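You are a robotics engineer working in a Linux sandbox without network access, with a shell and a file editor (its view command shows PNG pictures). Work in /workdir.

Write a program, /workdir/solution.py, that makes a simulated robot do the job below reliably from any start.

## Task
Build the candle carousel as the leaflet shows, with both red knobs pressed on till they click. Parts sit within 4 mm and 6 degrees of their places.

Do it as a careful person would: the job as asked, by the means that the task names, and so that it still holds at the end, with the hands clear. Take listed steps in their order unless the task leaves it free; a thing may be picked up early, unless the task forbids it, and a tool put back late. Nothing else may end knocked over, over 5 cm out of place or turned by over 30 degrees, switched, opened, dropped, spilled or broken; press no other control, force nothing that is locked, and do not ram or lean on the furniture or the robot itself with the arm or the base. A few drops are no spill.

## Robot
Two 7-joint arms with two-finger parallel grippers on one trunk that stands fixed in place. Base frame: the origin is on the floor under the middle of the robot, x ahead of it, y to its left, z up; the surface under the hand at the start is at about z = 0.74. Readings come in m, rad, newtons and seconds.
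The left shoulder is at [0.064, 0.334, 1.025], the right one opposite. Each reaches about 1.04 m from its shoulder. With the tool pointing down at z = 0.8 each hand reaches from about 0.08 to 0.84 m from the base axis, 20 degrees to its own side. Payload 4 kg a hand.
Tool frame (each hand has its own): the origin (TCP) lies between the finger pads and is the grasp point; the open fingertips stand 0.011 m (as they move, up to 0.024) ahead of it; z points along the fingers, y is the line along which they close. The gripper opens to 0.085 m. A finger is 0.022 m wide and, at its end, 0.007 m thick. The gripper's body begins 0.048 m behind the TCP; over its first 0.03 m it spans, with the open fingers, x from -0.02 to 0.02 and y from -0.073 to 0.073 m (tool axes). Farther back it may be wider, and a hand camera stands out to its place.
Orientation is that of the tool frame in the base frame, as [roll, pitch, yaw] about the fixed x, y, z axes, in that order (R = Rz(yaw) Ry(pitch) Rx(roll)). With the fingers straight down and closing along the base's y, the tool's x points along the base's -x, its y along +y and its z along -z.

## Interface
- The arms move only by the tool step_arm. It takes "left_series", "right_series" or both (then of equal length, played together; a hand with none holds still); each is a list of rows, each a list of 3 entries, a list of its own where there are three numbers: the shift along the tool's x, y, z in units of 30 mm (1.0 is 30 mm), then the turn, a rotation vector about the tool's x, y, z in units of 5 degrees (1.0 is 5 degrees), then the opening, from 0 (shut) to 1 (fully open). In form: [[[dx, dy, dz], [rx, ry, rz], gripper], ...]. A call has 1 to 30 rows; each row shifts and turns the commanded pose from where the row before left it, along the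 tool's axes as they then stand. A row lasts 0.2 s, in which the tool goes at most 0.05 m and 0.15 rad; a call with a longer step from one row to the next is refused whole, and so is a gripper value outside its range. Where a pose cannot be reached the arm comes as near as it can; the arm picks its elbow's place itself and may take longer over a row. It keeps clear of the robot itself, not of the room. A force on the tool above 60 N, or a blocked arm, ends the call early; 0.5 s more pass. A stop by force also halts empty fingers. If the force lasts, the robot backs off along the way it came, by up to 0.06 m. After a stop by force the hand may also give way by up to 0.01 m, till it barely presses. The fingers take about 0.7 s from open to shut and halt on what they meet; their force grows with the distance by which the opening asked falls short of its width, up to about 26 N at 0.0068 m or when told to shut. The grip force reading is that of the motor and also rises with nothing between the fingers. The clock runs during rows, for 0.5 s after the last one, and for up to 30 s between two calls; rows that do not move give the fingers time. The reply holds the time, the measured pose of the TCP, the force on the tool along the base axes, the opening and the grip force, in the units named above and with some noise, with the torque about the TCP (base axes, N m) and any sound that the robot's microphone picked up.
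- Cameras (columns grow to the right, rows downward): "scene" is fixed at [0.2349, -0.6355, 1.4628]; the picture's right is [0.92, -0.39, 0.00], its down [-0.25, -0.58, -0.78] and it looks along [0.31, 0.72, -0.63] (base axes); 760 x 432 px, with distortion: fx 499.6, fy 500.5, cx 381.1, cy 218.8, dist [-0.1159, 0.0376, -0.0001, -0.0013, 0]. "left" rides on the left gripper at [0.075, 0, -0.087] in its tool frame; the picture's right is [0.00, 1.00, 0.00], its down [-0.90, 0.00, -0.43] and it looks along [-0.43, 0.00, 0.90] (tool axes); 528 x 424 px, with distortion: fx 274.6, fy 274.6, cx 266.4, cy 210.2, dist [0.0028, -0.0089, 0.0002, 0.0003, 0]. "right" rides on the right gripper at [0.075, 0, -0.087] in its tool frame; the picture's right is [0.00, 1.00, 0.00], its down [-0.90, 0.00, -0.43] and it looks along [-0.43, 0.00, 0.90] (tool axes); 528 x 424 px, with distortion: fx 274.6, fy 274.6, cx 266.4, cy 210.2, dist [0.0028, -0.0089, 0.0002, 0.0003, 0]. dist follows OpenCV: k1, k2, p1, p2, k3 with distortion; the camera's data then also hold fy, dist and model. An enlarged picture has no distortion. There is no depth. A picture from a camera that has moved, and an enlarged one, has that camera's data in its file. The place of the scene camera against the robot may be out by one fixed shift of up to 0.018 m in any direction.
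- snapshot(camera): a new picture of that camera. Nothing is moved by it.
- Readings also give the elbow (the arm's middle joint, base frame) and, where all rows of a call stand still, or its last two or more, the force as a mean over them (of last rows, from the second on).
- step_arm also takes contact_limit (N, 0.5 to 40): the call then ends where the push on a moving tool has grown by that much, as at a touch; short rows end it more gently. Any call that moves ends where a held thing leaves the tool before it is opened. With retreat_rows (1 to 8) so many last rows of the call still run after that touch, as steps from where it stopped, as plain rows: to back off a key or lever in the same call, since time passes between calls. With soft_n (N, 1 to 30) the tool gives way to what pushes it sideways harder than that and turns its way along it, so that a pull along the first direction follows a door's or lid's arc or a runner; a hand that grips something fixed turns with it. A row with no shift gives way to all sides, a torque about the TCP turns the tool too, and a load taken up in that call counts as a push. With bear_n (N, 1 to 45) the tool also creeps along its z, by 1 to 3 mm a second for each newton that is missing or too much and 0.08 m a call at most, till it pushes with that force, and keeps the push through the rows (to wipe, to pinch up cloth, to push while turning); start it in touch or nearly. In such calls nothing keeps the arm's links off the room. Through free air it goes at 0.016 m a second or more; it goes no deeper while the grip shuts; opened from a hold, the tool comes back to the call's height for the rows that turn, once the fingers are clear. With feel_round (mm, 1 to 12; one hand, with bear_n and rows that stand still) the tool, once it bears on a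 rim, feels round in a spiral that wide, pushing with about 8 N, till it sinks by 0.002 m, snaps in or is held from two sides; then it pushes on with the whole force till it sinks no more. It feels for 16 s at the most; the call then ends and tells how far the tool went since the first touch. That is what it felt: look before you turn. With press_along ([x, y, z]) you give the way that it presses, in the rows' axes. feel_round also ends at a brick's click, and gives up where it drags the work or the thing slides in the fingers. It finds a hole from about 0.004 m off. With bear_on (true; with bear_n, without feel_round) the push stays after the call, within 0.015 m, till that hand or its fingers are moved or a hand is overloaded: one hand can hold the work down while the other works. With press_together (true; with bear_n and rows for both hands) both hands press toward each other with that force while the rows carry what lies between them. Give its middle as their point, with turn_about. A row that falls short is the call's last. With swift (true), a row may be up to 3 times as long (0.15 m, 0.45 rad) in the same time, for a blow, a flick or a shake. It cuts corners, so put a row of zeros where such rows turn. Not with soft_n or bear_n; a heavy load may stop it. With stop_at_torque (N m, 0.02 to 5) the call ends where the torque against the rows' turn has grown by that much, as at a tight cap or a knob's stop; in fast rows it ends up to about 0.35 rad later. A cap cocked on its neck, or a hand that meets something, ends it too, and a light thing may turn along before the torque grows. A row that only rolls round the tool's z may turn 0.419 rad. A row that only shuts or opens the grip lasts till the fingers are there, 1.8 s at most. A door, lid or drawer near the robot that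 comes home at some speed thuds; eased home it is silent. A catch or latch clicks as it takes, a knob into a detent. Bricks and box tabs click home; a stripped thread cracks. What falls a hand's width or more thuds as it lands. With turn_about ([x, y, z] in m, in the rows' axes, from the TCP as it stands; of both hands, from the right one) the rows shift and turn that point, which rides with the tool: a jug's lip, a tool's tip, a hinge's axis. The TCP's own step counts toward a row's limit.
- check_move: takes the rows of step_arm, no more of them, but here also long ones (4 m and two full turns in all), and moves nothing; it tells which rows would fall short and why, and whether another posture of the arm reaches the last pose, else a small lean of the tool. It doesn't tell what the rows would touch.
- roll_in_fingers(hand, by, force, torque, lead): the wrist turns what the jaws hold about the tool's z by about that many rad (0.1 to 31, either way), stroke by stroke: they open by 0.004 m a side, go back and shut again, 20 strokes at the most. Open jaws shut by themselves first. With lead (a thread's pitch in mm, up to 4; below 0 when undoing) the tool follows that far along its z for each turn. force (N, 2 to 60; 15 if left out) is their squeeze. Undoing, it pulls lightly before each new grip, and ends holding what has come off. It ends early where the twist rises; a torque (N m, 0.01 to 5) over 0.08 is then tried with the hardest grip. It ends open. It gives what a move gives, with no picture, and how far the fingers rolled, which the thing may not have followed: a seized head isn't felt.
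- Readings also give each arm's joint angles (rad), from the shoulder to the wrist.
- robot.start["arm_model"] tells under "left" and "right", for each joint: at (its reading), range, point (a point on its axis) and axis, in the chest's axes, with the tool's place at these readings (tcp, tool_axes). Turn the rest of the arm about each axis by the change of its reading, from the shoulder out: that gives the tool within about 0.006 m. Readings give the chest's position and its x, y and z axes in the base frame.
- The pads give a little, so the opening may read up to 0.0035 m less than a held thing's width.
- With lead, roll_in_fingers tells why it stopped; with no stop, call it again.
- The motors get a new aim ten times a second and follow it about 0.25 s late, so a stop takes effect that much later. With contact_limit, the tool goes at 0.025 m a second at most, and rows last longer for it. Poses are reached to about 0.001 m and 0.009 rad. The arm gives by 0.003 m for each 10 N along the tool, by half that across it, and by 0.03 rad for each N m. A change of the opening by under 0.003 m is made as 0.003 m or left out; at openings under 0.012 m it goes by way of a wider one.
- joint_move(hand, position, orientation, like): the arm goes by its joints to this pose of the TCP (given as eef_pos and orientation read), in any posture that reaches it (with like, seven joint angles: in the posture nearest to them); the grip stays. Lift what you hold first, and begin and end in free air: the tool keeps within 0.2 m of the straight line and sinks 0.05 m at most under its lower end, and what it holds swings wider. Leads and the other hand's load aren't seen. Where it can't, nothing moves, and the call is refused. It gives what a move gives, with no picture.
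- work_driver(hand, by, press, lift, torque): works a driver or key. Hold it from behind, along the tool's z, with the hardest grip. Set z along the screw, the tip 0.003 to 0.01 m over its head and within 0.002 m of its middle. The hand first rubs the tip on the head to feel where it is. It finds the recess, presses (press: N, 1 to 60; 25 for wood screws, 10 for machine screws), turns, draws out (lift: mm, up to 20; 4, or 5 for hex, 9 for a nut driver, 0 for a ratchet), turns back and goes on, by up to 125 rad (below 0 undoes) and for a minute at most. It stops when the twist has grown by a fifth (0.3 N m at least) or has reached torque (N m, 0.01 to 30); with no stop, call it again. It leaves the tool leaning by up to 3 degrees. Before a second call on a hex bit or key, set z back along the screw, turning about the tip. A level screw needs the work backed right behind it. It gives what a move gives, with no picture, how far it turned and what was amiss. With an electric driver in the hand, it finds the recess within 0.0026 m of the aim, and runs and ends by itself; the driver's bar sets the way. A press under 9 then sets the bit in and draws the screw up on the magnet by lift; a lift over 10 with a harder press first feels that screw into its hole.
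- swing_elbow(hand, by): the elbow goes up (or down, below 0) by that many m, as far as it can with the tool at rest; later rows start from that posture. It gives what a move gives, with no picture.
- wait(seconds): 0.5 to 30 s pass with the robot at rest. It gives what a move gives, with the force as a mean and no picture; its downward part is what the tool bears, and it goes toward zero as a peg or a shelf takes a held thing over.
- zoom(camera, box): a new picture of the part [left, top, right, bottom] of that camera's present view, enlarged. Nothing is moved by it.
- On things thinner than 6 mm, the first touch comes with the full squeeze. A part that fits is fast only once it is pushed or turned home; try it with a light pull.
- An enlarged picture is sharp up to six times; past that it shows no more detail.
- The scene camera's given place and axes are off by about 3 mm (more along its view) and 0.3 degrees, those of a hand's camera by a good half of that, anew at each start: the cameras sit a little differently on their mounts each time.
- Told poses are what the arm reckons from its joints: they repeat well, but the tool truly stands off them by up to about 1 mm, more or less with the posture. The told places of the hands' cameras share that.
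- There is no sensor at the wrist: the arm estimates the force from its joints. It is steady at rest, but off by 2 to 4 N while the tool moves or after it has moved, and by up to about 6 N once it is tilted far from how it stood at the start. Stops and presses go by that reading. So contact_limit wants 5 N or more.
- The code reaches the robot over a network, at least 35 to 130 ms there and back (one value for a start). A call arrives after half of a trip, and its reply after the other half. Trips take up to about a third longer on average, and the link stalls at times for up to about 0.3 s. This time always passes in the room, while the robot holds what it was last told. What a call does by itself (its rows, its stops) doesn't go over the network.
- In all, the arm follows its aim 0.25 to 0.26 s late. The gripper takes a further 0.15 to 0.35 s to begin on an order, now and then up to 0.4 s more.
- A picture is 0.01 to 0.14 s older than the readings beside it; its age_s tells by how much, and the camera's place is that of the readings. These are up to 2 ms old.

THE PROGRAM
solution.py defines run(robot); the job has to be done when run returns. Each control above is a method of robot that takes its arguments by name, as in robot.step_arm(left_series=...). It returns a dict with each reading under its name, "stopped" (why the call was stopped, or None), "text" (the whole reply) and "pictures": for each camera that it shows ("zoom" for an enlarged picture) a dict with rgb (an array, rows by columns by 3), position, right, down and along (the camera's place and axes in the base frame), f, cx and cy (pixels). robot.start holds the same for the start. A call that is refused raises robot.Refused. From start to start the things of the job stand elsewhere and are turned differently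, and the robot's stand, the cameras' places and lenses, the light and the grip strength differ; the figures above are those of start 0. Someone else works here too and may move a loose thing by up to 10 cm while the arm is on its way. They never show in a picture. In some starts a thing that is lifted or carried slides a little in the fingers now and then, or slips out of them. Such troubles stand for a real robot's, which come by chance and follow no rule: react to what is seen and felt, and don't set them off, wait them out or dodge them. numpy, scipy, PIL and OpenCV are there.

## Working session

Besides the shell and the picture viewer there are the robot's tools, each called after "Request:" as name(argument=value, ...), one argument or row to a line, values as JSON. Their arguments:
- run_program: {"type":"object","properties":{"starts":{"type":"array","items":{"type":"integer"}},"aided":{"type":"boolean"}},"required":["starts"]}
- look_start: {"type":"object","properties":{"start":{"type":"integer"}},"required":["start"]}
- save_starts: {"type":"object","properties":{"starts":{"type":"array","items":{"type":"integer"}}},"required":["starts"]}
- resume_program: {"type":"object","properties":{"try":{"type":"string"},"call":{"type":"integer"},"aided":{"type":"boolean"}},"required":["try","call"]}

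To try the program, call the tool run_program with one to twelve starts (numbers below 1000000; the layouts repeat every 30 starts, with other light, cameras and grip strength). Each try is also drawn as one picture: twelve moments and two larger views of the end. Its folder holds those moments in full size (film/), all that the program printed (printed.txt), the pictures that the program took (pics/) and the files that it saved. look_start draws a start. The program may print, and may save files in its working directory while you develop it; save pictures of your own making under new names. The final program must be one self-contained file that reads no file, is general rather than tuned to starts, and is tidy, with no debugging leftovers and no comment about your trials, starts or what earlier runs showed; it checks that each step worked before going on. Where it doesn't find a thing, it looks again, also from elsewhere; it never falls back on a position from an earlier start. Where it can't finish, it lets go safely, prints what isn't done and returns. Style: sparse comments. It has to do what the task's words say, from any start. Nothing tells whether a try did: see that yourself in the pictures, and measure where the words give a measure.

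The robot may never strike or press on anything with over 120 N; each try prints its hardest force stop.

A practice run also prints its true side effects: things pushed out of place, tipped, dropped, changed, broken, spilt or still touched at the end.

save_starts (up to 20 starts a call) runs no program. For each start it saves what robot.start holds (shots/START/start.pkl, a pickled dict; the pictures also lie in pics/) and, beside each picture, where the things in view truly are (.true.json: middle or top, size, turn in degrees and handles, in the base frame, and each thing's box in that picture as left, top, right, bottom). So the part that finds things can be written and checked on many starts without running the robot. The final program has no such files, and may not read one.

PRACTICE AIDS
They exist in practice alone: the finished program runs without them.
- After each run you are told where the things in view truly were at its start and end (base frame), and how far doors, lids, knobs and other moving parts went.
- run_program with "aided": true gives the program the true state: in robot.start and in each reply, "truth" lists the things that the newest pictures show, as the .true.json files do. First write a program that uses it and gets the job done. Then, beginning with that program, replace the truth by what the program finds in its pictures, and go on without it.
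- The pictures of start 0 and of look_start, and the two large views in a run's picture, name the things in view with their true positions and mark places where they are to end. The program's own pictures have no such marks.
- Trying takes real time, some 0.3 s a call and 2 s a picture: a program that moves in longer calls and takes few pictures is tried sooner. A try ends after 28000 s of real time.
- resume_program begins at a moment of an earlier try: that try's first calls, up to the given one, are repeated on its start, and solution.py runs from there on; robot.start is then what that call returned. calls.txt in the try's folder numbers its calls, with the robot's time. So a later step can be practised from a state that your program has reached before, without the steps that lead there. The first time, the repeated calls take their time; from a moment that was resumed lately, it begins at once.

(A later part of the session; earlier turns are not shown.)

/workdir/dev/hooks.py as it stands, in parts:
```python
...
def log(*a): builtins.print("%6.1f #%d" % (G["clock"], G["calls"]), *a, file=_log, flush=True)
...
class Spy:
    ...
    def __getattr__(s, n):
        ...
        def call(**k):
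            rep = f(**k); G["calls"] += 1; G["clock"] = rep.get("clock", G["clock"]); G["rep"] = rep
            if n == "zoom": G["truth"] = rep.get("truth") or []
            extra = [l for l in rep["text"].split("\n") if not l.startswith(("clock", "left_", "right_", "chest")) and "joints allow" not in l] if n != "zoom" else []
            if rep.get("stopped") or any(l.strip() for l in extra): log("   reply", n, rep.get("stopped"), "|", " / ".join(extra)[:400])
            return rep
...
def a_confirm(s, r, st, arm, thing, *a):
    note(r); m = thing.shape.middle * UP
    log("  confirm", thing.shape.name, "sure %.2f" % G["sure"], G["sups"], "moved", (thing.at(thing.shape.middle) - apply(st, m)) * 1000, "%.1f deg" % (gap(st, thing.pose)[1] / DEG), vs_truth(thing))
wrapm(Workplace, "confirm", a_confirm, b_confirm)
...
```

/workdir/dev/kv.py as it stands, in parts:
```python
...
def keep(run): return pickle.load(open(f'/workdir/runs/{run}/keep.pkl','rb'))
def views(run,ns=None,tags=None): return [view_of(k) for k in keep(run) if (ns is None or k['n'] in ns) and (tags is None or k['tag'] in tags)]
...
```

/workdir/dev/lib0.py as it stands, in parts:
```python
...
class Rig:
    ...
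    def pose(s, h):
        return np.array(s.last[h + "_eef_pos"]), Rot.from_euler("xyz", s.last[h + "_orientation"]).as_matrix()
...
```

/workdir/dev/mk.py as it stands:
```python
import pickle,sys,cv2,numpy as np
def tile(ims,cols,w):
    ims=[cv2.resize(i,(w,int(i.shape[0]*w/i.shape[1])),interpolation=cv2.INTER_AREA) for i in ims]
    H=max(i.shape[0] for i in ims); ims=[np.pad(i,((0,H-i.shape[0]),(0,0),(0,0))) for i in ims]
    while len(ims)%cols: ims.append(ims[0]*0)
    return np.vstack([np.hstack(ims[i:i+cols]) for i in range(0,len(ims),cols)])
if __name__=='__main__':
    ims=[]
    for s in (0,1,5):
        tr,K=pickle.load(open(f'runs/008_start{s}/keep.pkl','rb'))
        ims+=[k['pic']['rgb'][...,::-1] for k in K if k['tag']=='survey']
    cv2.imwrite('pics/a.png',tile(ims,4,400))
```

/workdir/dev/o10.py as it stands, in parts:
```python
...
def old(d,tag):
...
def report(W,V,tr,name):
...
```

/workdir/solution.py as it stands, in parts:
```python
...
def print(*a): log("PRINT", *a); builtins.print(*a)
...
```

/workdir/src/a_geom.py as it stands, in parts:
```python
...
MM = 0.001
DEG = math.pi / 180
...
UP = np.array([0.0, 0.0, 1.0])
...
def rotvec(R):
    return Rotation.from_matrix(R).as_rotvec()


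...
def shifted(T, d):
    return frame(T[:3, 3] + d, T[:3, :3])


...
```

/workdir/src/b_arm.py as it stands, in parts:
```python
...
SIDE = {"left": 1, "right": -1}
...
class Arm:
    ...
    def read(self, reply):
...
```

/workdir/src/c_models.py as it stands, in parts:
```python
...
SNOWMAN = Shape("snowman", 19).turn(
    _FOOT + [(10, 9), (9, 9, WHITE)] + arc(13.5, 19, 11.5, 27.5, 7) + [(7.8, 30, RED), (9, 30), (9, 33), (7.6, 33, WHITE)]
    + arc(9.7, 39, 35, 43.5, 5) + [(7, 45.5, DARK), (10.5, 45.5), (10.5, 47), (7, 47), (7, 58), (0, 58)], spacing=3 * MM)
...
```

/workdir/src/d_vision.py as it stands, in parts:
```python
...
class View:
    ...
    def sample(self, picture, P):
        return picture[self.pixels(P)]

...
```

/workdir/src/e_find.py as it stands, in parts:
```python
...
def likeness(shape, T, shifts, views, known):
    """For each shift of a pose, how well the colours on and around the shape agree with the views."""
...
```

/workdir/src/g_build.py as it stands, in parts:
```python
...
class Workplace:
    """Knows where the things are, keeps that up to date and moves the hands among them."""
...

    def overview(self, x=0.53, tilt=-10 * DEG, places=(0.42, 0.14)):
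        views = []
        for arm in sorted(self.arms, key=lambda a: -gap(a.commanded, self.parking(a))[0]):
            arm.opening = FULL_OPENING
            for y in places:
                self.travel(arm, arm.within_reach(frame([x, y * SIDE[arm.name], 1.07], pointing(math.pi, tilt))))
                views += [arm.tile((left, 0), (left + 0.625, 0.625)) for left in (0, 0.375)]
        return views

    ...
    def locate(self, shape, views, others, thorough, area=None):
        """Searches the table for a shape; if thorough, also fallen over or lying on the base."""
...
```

View /workdir/runs/011_start4/film.png

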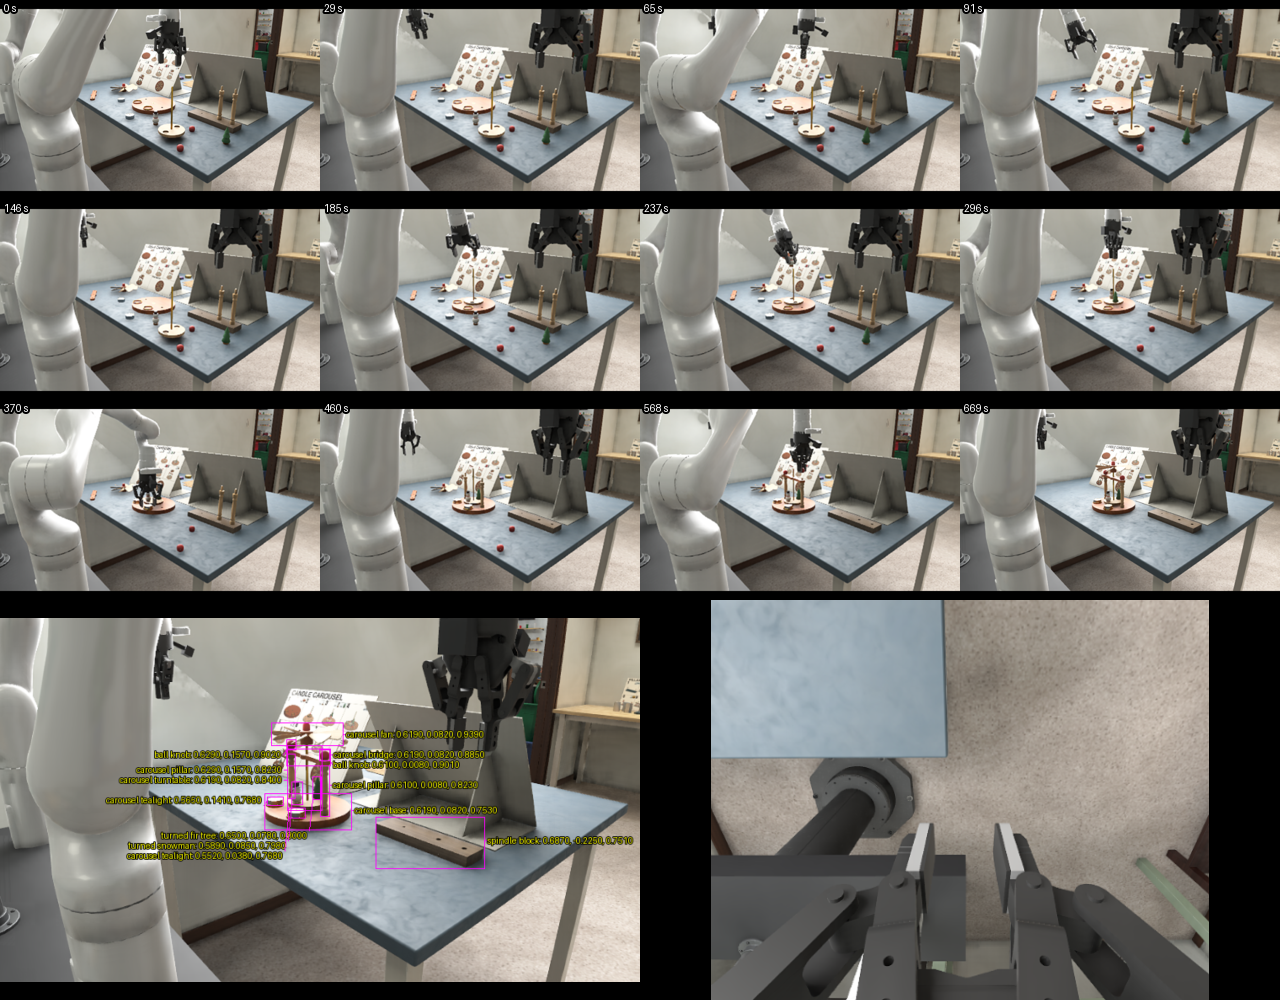

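```bash
cd /workdir && cat > lg.sh <<'E'
#!/bin/bash
# lg.sh RUN [from-call] [to-call]
grep -v "joints allow" runs/$1/log.txt | grep -v "| stops so far: [0-9]*$" | grep -v "survey " | sed 's/np.float64(\([0-9.]*\))/\1/g; s/| carrier truth.*//; s/  */ /g' | awk -v a=${2:-0} -v b=${3:-99999} '{n=substr($2,2)+0; if ($2 !~ /^#/ || (n>=a && n<=b)) print}' | cut -c1-${W:-210}
E
chmod +x lg.sh; ./lg.sh 011_start3 90 | grep -v creep; echo; ./lg.sh 011_start0 90 | grep -v creep; echo; ./lg.sh 011_start1 270 | grep -v "creep False"
```

```text
 193.2 #95 jaws 0.0 -> 6.1 dF [-0.1 0.2 0.2]
 201.0 #97 jaws 28.0 -> 27.9 dF [ 0. 0.1 -0.4]
 204.1 #100 SPUN 435 truth d[ 1.4 -1.4 -0.9] tilt 0.0/0 yaw -10/170
 210.7 #104 confirm snowman sure 0.65 [0.93, 0.93] moved [0.8 0.3 0. ] 0.5 deg truth d[ 2.1 -2.4 0. ] tilt 0.0/0 yaw -63/-62
 217.3 #108 jaws 0.0 -> 26.9 dF [ 0.6 -0.4 0.5]
 224.7 #113 measure snowman [0.91, 0.91, 0.95, 0.9] in hand [-0.2 0.6 -0.7] [ 0.1 -1.3 -0.2] carrier [0. 0.2 0.4] -0.1 off seat [ 0.2 0. 29.2] truth d[ 0.8 -2.3 1.1] tilt 1.5/0 yaw -9/-9 
 226.2 #115 measure snowman [0.91, 0.91, 0.92, 0.85] in hand [0.2 0.4 0.4] [0. 0.2 0.1] carrier [-0.2 0.2 -0.4] 0.2 off seat [ 0.3 -0. 13.6] truth d[ 0.4 -1.5 0.2] tilt 0.3/1 yaw -10/-10 
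 230.7 #118 jaws 40.0 -> 39.4 dF [ 0.1 -0.1 -0.6]
 238.3 #124 look_round False snowman [618. 74.3 768.6] truth d[ 1. -0.7 -0.4] tilt 0.2/0 yaw -10/-10
 238.3 #124 ! confirm the snowman is not where it was expected (0.10460981452826981, [0.91, 0.91])
 238.3 #124 ! seat the snowman is not where it was expected 
 238.3 #124 PRINT the snowman is not where it was expected; trying again
 311.0 #170 edge 0.76
 311.0 #170 PRINT the snowman cannot be seen from above; trying again
 311.0 #170 PRINT the snowman cannot be seen from above; trying again
 311.0 #170 PRINT the snowman cannot be seen from above; trying again
 311.0 #170 PRINT the snowman cannot be seen from above; trying again
 311.0 #170 PRINT the snowman cannot be seen from above
 311.0 #170 PRINT Not finished: the snowman cannot be seen from above
 329.5 #172 END cpu 74

 187.6 #91 jaws 0.0 -> 26.4 dF [-0.2 0.4 -0.7]
 197.3 #96 measure snowman [0.9, 0.91] in hand [-0.1 0.4 -0.2] [ 0. -0.4 0. ] carrier [0. 0. 0.] 0.0 off seat [ 0. -0.6 22.2] truth d[-0.7 -0.5 0.2] tilt 0.7/0 yaw -90/-88 | carrier 
 198.9 #98 measure snowman [0.88, 0.89] in hand [ 0.3 -0.1 0.3] [ 0. -0.1 -0. ] carrier [0. 0. 0.] 0.0 off seat [-0. 0.4 7. ] truth d[-1. 0.4 0. ] tilt 0.1/0 yaw -90/-88 | carrier 
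 202.2 #101 jaws 40.0 -> 39.6 dF [-0.6 -0.7 -0.3]
 205.3 #104 confirm snowman sure 0.58 [0.89, 0.89] moved [0.9 0.1 0. ] 0.3 deg truth d[-1.1 0.1 0. ] tilt 0.0/0 yaw -90/-88
 212.0 #108 confirm snowman sure 0.43 [0.91, 0.91] moved [ 0.3 0.1 -0. ] 0.2 deg truth d[-0.8 0.2 0. ] tilt 0.0/0 yaw -90/-88
 212.0 #108 nose truth d[-0.8 0.2 0. ] tilt 0.0/0 yaw -88/-88
 212.0 #108 plan snowman left tilt 35 cost 0.52 goal 9 cpu 1.3
 212.0 #108 plan turntable left tilt -0 cost 0.19 goal 0 cpu 0.0
 229.7 #116 jaws 0.0 -> 5.5 dF [-0.1 -0.1 0.2]
 237.0 #118 jaws 28.0 -> 27.9 dF [ 0.1 -0.1 -0.4]
 240.1 #121 SPUN 60 truth d[-1.3 0.2 -0.9] tilt 0.0/0 yaw -33/-33
 251.9 #126 confirm snowman sure 0.69 [0.92, 0.92] moved [0.8 0. 0. ] 0.4 deg truth d[-0. 0.2 0. ] tilt 0.0/0 yaw -88/-88
 258.9 #130 jaws 0.0 -> 26.0 dF [ 0.2 -0.1 0.1]
 266.9 #135 measure snowman [0.92, 0.91, 0.92, 0.86] in hand [-0.2 -0.2 -0.6] [ 0. -0.8 -0.1] carrier [0.8 0.1 0. ] -0.0 off seat [-0.3 -0.2 28.9] truth d[-0.4 0.6 0.5] tilt 0.9/0 yaw -33/-33 
 268.5 #137 measure snowman [0.9, 0.91, 0.91, 0.83] in hand [0.1 0.1 0. ] [0. 0. 0.] carrier [-0. 0.1 0.1] -0.0 off seat [-0.3 0.7 13.6] truth d[-0.1 1. 0.4] tilt 0.3/1 yaw -33/-33 
 272.7 #140 jaws 40.0 -> 40.5 dF [-0.1 0. -0.4]
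 281.6 #147 look_round False snowman [619.2 160.1 768.7] truth d[-0.8 1.1 -0.3] tilt 0.1/0 yaw -33/-33
 281.6 #147 ! confirm the snowman is not where it was expected (0.17190018352646325, [0.92, 0.92])
 281.6 #147 ! seat the snowman is not where it was expected 
 281.6 #147 PRINT the snowman is not where it was expected; trying again
 357.0 #194 edge 0.81
 357.0 #194 PRINT the snowman cannot be seen from above; trying again
 357.0 #194 PRINT the snowman cannot be seen from above; trying again
 357.0 #194 PRINT the snowman cannot be seen from above; trying again
 357.0 #194 PRINT the snowman cannot be seen from above; trying again
 357.0 #194 PRINT the snowman cannot be seen from above
 357.0 #194 PRINT Not finished: the snowman cannot be seen from above
 373.4 #195 END cpu 77

 481.4 #270 jaws 0.0 -> 22.3 dF [0.1 0.1 0.1]
 489.9 #275 measure knob [1.0, 1.0, 0.89] in hand [-0.8 0.3 0.7] [ 0.1 0.3 -0.2] carrier [ 0.4 -0.5 0.4] 0.2 off seat [ 0. 1.8 31.6] truth d[ 2.3 0.2 -1.3] tilt 0.4/0 yaw 28/-14 
 491.4 #277 measure knob [1.0, 1.0, 0.93] in hand [ 0.1 -0.2 0.7] [ 0.1 -0.5 -0.3] carrier [ 0.1 0. -0.6] 0.1 off seat [ 0.3 -0. 18.1] truth d[ 1.7 0.3 -1.4] tilt 0.6/0 yaw 29/-14 
 499.2 #283 reply step_arm None | heard: snap
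 514.5 #293 reply step_arm stopped in row 24 (right hand): the arm was blocked (hand on something outside); the commanded pose is now the measured one | stops so far: 1 / stopped in row 24 (right hand): the arm
 515.2 #294 press False [ 1.2 1.7 -5.2] [-1.7 -1.9 4. ]
 516.8 #295 jaws 35.0 -> 35.3 dF [ 2.5 1.1 -2.1]
 519.6 #298 confirm knob sure 0.50 [1.0, 1.0] moved [ 0.1 -0.7 1.3] 6.3 deg truth d[ 2.6 -1.2 0.8] tilt 6.1/0 yaw 30/-15
 519.6 #298 ! seat the knob does not sit right 
 519.6 #298 PRINT the knob does not sit right; trying again
 519.6 #298 plan knob left tilt 15 cost 0.06 goal 8 cpu 0.1
 534.0 #304 confirm knob sure 0.56 [1.0, 1.0] moved [-1. 1.5 -0.5] 8.8 deg truth d[1.6 0.3 0.3] tilt 4.4/0 yaw 28/-15
 540.3 #308 jaws 0.0 -> 22.0 dF [0.2 0.3 0.3]
 545.5 #313 measure knob [0.97, 0.97, 0.42] in hand [-0.2 -0.5 0.9] [-0. -0.7 0. ] carrier [-0.3 0.4 0.6] 0.5 off seat [ 1.1 -1.1 30.3] truth d[ 1.4 0.8 -0.6] tilt 0.8/4 yaw 28/-15 
 547.1 #315 measure knob [0.92, 0.95, 0.45] in hand [0.2 0.1 0.3] [-0.1 -0.5 0.2] carrier [-0.5 0.7 0.4] -1.3 off seat [-1.4 -0.7 16.3] truth d[ 1.2 0.7 -1.2] tilt 0.6/5 yaw 28/-14 
 550.2 #317 reply step_arm stopped in row 7 (left hand): the force on the tool changed by as much as was asked; the commanded pose now lies on the row's line, as far along as the tool got | stops so far: 1 / st
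 550.2 #317 creep True off [-0. -0.2 11.3] dF [-0.1 0.4 0.7]
 552.2 #320 ! measure the carousel is not where it was (0.5634683096943613, [0.95, 0.95, 0.3])
 558.3 #323 reply step_arm stopped in row 15 (left hand): the force on the tool changed by as much as was asked; the commanded pose now lies on the row's line, as far along as the tool got | stops so far: 1 / s
 558.3 #323 creep True off [ 0.6 -0.7 9.7] dF [-0.9 0.4 2.5]
 559.4 #324 jaws 35.0 -> 35.3 dF [-0.1 -0.1 -0.9]
 562.3 #326 ! seat the carousel is not where it was 
 562.3 #326 PRINT the carousel is not where it was; trying again
 584.6 #344 edge 0.6100000000000001
 584.6 #344 plan knob left tilt -15 cost 0.06 goal 8 cpu 0.1
 595.9 #348 confirm knob sure 0.52 [1.0, 1.0] moved [-0.1 0.2 1.4] 7.6 deg truth d[1.7 0.3 1.2] tilt 8.8/9 yaw 35/-11
 602.0 #352 jaws 0.0 -> 22.3 dF [-0.2 0.2 -0.2]
 607.7 #357 measure knob [0.97, 1.0, 0.41] in hand [0.5 0.5 0.4] [ 0.2 -1.3 0.3] carrier [-1.4 0.2 -0.6] -0.9 off seat [ 0.7 -1. 32. ] truth d[2.2 1. 0.9] tilt 1.5/2 yaw 28/-18 
 609.3 #359 measure knob [1.0, 1.0, 0.48] in hand [-0. 0. -0.6] [ 0.1 -0.5 0.4] carrier [-0.3 0.1 0.5] 2.3 off seat [ 2.9 0.5 17.1] truth d[2. 0.5 0.5] tilt 0.6/3 yaw 27/-18 
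 612.3 #361 reply step_arm stopped in row 6 (left hand): the force on the tool changed by as much as was asked; the commanded pose now lies on the row's line, as far along as the tool got | stops so far: 1 / st
 612.3 #361 creep True off [-0.2 -1.1 14.2] dF [-0.2 0.9 -2.5]
 614.2 #364 measure knob [0.97, 0.97, 0.51] in hand [ 0.4 0.2 -0.4] [ 0.2 -0.3 0.6] carrier [ 0.4 -0.2 0.4] 1.5 off seat [ 1.3 0.5 16.5] truth d[1.9 0.4 1.2] tilt 0.9/4 yaw 29/-15 
 617.0 #366 reply step_arm stopped in row 6 (left hand): the force on the tool changed by as much as was asked; the commanded pose now lies on the row's line, as far along as the tool got | stops so far: 1 / st
 617.0 #366 creep True off [ 0.7 -0.8 14.3] dF [ 0.3 0.8 -0.9]
 618.9 #369 measure knob [1.0, 1.0, 0.52] in hand [-0. -0.3 -0.3] [ 0.3 -0.3 0.9] carrier [-0.1 0.2 0.1] 1.0 off seat [ 0.7 1.2 16.3] truth d[1.8 0.2 1. ] tilt 0.7/5 yaw 30/-13 
 621.6 #371 reply step_arm stopped in row 5 (left hand): the force on the tool changed by as much as was asked; the commanded pose now lies on the row's line, as far along as the tool got | stops so far: 1 / st
 621.6 #371 creep True off [ 0.6 -0.2 14.4] dF [-0.7 -1.3 -0.7]
 623.5 #374 measure knob [1.0, 1.0, 0.44] in hand [-0. 0. -0.1] [ 0.3 -0.4 0.7] carrier [-0.1 -0.1 0.4] 0.9 off seat [ 0.5 0.3 16. ] truth d[2.5 0.2 1.2] tilt 0.8/4 yaw 31/-11 
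 626.4 #376 reply step_arm stopped in row 6 (left hand): the force on the tool changed by as much as was asked; the commanded pose now lies on the row's line, as far along as the tool got | stops so far: 1 / st
 626.4 #376 creep True off [-0.1 0.4 13.7] dF [ 0.8 -0.9 -0.7]
 628.4 #379 measure knob [1.0, 1.0, 0.49] in hand [ 0. 0.1 -0.2] [0.3 0. 0.8] carrier [ 0.2 0.1 -0.4] 1.3 off seat [ 0.7 0.1 17.2] truth d[2.2 0.8 0.9] tilt 0.6/4 yaw 32/-9 
 631.2 #381 reply step_arm stopped in row 6 (left hand): the force on the tool changed by as much as was asked; the commanded pose now lies on the row's line, as far along as the tool got | stops so far: 1 / st
 631.2 #381 creep True off [ 0. -0.7 14.1] dF [-0.1 0.1 -1.9]
 633.1 #384 measure knob [1.0, 1.0, 0.44] in hand [ 0.1 -0.4 -0.3] [ 0.3 -0.3 0.8] carrier [-0.2 0.5 -0.1] 0.8 off seat [ 0.8 0.6 17.5] truth d[2.1 1.4 0.9] tilt 0.8/5 yaw 34/-6 
 636.0 #386 reply step_arm stopped in row 6 (left hand): the force on the tool changed by as much as was asked; the commanded pose now lies on the row's line, as far along as the tool got | stops so far: 1 / st
 636.0 #386 creep True off [-0. -0.3 14.2] dF [ 1.7 -0.1 -2.3]
 644.1 #391 jaws 35.0 -> 35.3 dF [-0.2 0.8 -1.2]
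 647.0 #393 ! seat the knob does not go into its place 
 647.0 #393 PRINT the knob does not go into its place; trying again
 647.0 #393 plan knob right tilt 15 cost 0.06 goal 8 cpu 0.2
 659.9 #399 confirm knob sure 0.55 [1.0, 1.0] moved [-1.2 -0.7 -0.2] 9.0 deg truth d[ 0.9 -0. 0.8] tilt 6.7/8 yaw 22/-10
 666.1 #403 jaws 0.0 -> 22.3 dF [-0.3 0.1 -0.5]
 673.4 #408 ! measure the carousel is not where it was (0.5528637928936679, [0.92, 0.95, 0.38])
 680.9 #412 jaws 35.0 -> 35.7 dF [ 0.1 -0.1 0.3]
 683.9 #414 ! seat the carousel is not where it was 
 683.9 #414 PRINT the carousel is not where it was; trying again
 704.0 #431 edge 0.6100000000000001
 704.0 #431 plan knob right tilt -15 cost 0.06 goal 8 cpu 0.2
 715.8 #436 confirm knob sure 0.47 [1.0, 1.0] moved [ 0.8 -0.3 3. ] 5.7 deg truth d[ 2.4 -0.3 2.8] tilt 10.2/8 yaw 31/-3
 721.4 #440 jaws 0.0 -> 22.3 dF [ 0.2 -0.7 0.1]
 727.1 #445 ! measure the carousel is not where it was (0.46548525643040867, [1.0, 1.0, 0.33])
 734.9 #449 jaws 35.0 -> 35.7 dF [ 0.3 0.5 -4.1]
 737.8 #451 ! seat the carousel is not where it was 
 737.8 #451 PRINT the carousel is not where it was; trying again
 757.3 #469 edge 0.6100000000000001
 757.3 #469 plan knob left tilt -15 cost 0.06 goal 8 cpu 0.3
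 774.5 #472 confirm knob sure 0.50 [1.0, 1.0] moved [ 0.6 -0.2 2.5] 6.4 deg truth d[2.5 0.2 2. ] tilt 8.8/5 yaw 36/-6
 780.1 #476 jaws 0.0 -> 22.3 dF [ 0.1 -0.1 0.2]
 785.9 #481 ! measure the carousel is not where it was (0.5000615016654643, [1.0, 1.0, 0.0])
 792.0 #484 jaws 35.0 -> 35.3 dF [ 0.7 -0.3 -1.9]
 794.9 #486 ! seat the carousel is not where it was 
 794.9 #486 PRINT the carousel is not where it was
 794.9 #486 PRINT Not finished: the carousel is not where it was
 800.2 #488 END cpu 76
```

```bash
cd /workdir && cat > dev/x_press.py <<'E'

GRIPS = {}
def run(robot):
    np.set_printoptions(precision=1, suppress=True, linewidth=200)
    MODE = "steps"
    arms = [Arm(robot, n) for n in SIDE]
    arm = min(arms, key=lambda a: a.pose[2, 3]); arm.opening = 0.0
    start = arm.pose; f0 = arm.force
    print(arm.name, start[:3, 3] * 1000, start[:3, 2], f0)
    def show(tag, rep):
        arm.read(rep)
        print(tag, round(rep["clock"], 1), (arm.pose - start)[:3, 3] * 1000, rotvec(arm.pose[:3, :3] @ start[:3, :3].T) / DEG, arm.force - f0, rep["stopped"], [l for l in rep["text"].split("\n") if "heard" in l or "bear" in l])
        return "snap" in rep["text"]
    if MODE == "steps":
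        for k in range(1, 21):
            rows, reached = arm.rows([shifted(start, -k * MM * UP)]); arm.commanded = reached[-1]
            if show(k, robot.step_arm(**{arm.name + "_series": rows})): break
    else:
        for n in (8, 14, 20, 26, 32, 38, 45):
            rep = robot.step_arm(**{arm.name + "_series": [[[0, 0, 0], [0, 0, 0], 0]] * 8}, bear_n=n, press_along=(start[:3, :3].T @ -UP).tolist())
            if show(n, rep): print(rep["text"]); break
        show("after", robot.wait(seconds=1))
E
cat src/a_geom.py src/b_arm.py dev/x_press.py > solution.py; grep -n "^30[0-4]\b" runs/011_start4/calls.txt | cut -c1-150; head -3 runs/011_start4/calls.txt | cut -c1-200
```

```text
300:300 513.9 s zoom
301:301 515.0 s step_arm
302:302 517.4 s step_arm
303:303 518.5 s step_arm
304:304 519.6 s step_arm
1 3.4 s step_arm
2 4.5 s swing_elbow
3 8.6 s step_arm
```

Request:
resume_program(
  try="011_start4",
  call=302,
)

```text
start 4: the program ran to its end; ended at 527 s after 13 calls; force stops 0; side effects: whirl knob1 is still touched; picture: runs/012_start4/film.png
truly, at the start (base frame, m): carousel base middle [0.619, 0.082, 0.753], turned -97.0 degrees; carousel turntable middle [0.473, -0.202, 0.832], turned 95.0 degrees; turned fir tree middle [0.574, -0.364, 0.771], turned -152.0 degrees; turned snowman middle [0.493, -0.088, 0.769], turned 112.0 degrees; carousel pillar middle [0.687, -0.255, 0.825], turned -90.0 degrees; carousel pillar middle [0.687, -0.315, 0.825], turned -90.0 degrees; carousel bridge middle [0.472, 0.454, 0.745], turned 61.0 degrees; carousel fan middle [0.658, 0.423, 0.765], turned -88.0 degrees; carousel tealight middle [0.543, 0.261, 0.748], turned -43.0 degrees; carousel tealight middle [0.451, 0.037, 0.748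], turned 17.0 degrees; ball knob middle [0.425, -0.294, 0.751], turned -6.0 degrees; ball knob middle [0.559, -0.223, 0.751], turned -64.0 degrees; spindle block middle [0.687, -0.225, 0.751], turned -90.0 degrees; box leaflet middle [0.861, -0.13, 0.873], turned 90.0 degrees; carousel leaflet middle [0.874, 0.349, 0.873], turned -91.0 degrees
truly, at the end (base frame, m): carousel base middle [0.619, 0.082, 0.753], turned -97.0 degrees; carousel turntable middle [0.619, 0.082, 0.84], turned -97.0 degrees; turned fir tree middle [0.649, 0.079, 0.8], turned -40.0 degrees; turned snowman middle [0.589, 0.085, 0.798], turned -96.0 degrees; carousel pillar middle [0.629, 0.156, 0.823], turned -80.0 degrees; carousel pillar middle [0.61, 0.007, 0.823], turned -54.0 degrees; carousel bridge middle [0.62, 0.082, 0.885], turned 82.0 degrees; carousel fan middle [0.658, 0.423, 0.765], turned -88.0 degrees; carousel tealight middle [0.564, 0.141, 0.768], turned -65.0 degrees; carousel tealight middle [0.551, 0.038, 0.768], turned 12.0 degrees; ball knob middle [0.425, -0.294, 0.751], turned -6.0 degrees; ball knob middle [0.63, 0.156, 0.901], turned -38.0 degrees; carousel leaflet middle [0.874, 0.349, 0.873], turned -91.0 degrees; box leaflet middle [0.861, -0.13, 0.873], turned 90.0 degrees; spindle block middle [0.687, -0.225, 0.751], turned -90.0 degrees
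truly, parts that move: brown pizza box right side turns from 90 (shut) to 0 (open) degrees: 0 at the start, 0 to 0 on the way, 0 at the end
left [627.  155.9 921.6] [ 0.2  0.  -1. ] [-0.2  0.6 -0.6]
1 518.1 [ 0.1  0.1 -0.5] [-0.1 -0.1  0.1] [-0.2 -0.5  1.4] None []
2 518.9 [ 0.   0.1 -0.5] [-0.1 -0.1  0.1] [-0.1 -0.5  2.3] None []
3 519.6 [ 0.2 -0.3 -0.9] [-0.  -0.2  0.1] [-0.2 -0.3  3.5] None []
4 520.4 [ 0.5 -0.4 -1. ] [-0.  -0.2  0.1] [-0.4 -0.2  4.7] None []
5 521.1 [ 0.3  0.  -1. ] [-0.1 -0.3  0. ] [-0.5 -0.4  6. ] None []
6 521.9 [ 0.4 -0.4 -1.1] [-0.1 -0.4 -0. ] [-0.6  0.2  8. ] None []
7 522.6 [ 0.5  0.  -1.1] [-0.1 -0.4  0. ] [-0.7  0.   9.1] None []
8 523.4 [ 0.2 -0.4 -1.2] [-0.2 -0.5  0. ] [-0.7  0.3 10. ] None []
9 524.1 [ 0.7 -0.3 -1.2] [-0.2 -0.5  0. ] [-1.   0.3 11.4] None []
10 524.9 [ 0.9 -0.7 -0.9] [-0.2 -0.6  0. ] [-1.   0.8 12.7] None []
11 525.6 [ 1.3 -0.8 -1.1] [-0.4 -0.6  0. ] [-1.1  0.8 13.5] None []
12 526.4 [ 1.3 -0.7 -1.3] [-0.6 -0.8  0. ] [-1.1  0.9 14.5] None []
13 527.1 [ 1.6 -0.8 -2.5] [-0.6 -0.8  0. ] [-1.3  0.5 13.8] None ['heard: snap']
```

```bash
cd /workdir/dev && OMP_NUM_THREADS=1 python3 - <<'E'
import o10,kv
from kv import *
def dbg(W,V,shape,oth):
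    _v=kv.verify
    def verify(t,views,others,known=None,give=None):
        l0=likeness(t.shape,t.pose,np.zeros((1,3)),views,known)[0]
        f,s=_v(t,views,others,known,give); print('   ',t.pose[:3,3]*1000,'like %.2f'%l0,'sure %.2f'%s,'views',sum(int(v.sample(v.clear,t.middle)) for v in views)); return f,s
    kv.verify=verify; r=W.locate(shape,V,oth,False); kv.verify=_v; return r
W=Workplace.__new__(Workplace); W.ruled_out=[]
tr,V,W.arms=o10.old('/workdir/runs/009_start7','tile')
o10.report(W,V,tr,'7')
dbg(W,V,SNOWMAN,W.loose[:9])
for run in ('011_start4','011_start3','011_start0','011_start1'):
    K=keep(run); ov=[k['n'] for k in K if k['tag']=='overview']; print(run,ov)
    V=views(run,set(ov[:8])); tr=[t for v in V for t in v.k['truth']]
    arms={v.arm.name:v.arm for v in V}
    for v in V: v.arm=arms[v.arm.name]
    W.arms=list(arms.values()); o10.report(W,V,tr,run)
E
```

```text
7 0.61 base 0.77/0.00 0 | fan 0.73/0.00 1 | bloc 0.65/0.00 1 | turn 0.70/0.09 1 | pill 0.39/0.08 1 | pill 0.38/0.08 1 | brid 0.81/0.00 1 | teal 0.73/0.00 1 | teal 0.55/0.31 1 | snowman NONE!!! 0.29 | tree 0.69/0.00 1 | knob 0.80/0.00 0 | knob 0.80/0.00 1 20.3
    [385. 586. 740.] like 0.58 sure 0.14 views 1
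    [ 385. -194.  740.] like 0.58 sure 0.19 views 3
    [ 389. -566.  740.] like 0.57 sure 0.29 views 2
    [ 389. -414.  740.] like 0.56 sure 0.05 views 3
    [ 389. -386.  740.] like 0.57 sure 0.25 views 2
    [ 385. -234.  740.] like 0.56 sure 0.18 views 3
011_start4 [9, 10, 13, 14, 19, 20, 23, 24, 60, 61, 64, 65, 69, 70, 72, 73]
011_start4 0.76 base 0.79/0.00 2 | fan 0.64/0.00 2 | bloc 0.69/0.00 2 | turn 0.75/0.10 2 | pill 0.52/0.01 2 | pill 0.44/0.01 2 | brid 0.80/0.00 2 | teal 0.79/0.00 2 | teal 0.64/0.00 2 | snowman NONE!!! 0.23 | tree 0.62/0.00 2 | knob 0.77/0.00 2 | knob 0.71/0.00 2 18.4
011_start3 [9, 10, 13, 14, 19, 20, 23, 24, 127, 128, 131, 132, 135, 136, 139, 140, 142, 143, 145, 146, 150, 151, 153, 154, 156, 157, 160, 161, 166, 167, 169, 170]
011_start3 0.76 base 0.77/0.00 2 | fan 0.63/0.00 1 | bloc 0.44/0.34 1 | turn 0.43/0.08 2 | pill 0.43/0.04 1 | pill 0.35/0.12 2 | brid 0.82/0.00 2 | teal 0.63/0.00 2 | teal 0.80/0.00 2 | snow 0.51/0.19 3 | tree 0.67/0.00 3 | knob 0.71/0.00 3 | knob 0.83/0.00 2 20.6
011_start0 [8, 9, 11, 12, 16, 17, 20, 21, 149, 150, 153, 154, 159, 160, 163, 164, 167, 168, 171, 172, 176, 177, 179, 180, 182, 183, 186, 187, 190, 191, 193, 194]
011_start0 0.81 base 0.81/0.00 1 | fan 0.71/0.00 1 | bloc 0.48/0.42 1 | turn 0.61/0.09 1 | pill 0.44/0.14 1 | pill 0.42/0.09 0 | brid 0.77/0.00 1 | teal 0.78/0.00 1 | teal 0.85/0.00 1 | snow 0.53/0.23 1 | tree 0.73/0.00 1 | knob 0.78/0.00 1 | knob 0.82/0.00 1 25.1
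011_start1 [8, 9, 11, 12, 17, 18, 21, 22, 330, 331, 334, 335, 339, 340, 343, 344, 417, 418, 421, 422, 426, 427, 430, 431, 455, 456, 459, 460, 465, 466, 468, 469]
011_start1 0.61 base 0.79/0.00 2 | fan 0.69/0.00 2 | bloc 0.64/0.00 2 | turn 0.74/0.08 2 | pill 0.42/0.12 2 | pill 0.41/0.12 1 | brid 0.78/0.00 3 | teal 0.70/0.00 2 | teal 0.57/0.32 2 | snow 0.46/0.23 2 | tree 0.71/0.00 1 | knob 0.76/0.00 2 | knob 0.73/0.00 2 24.4
```

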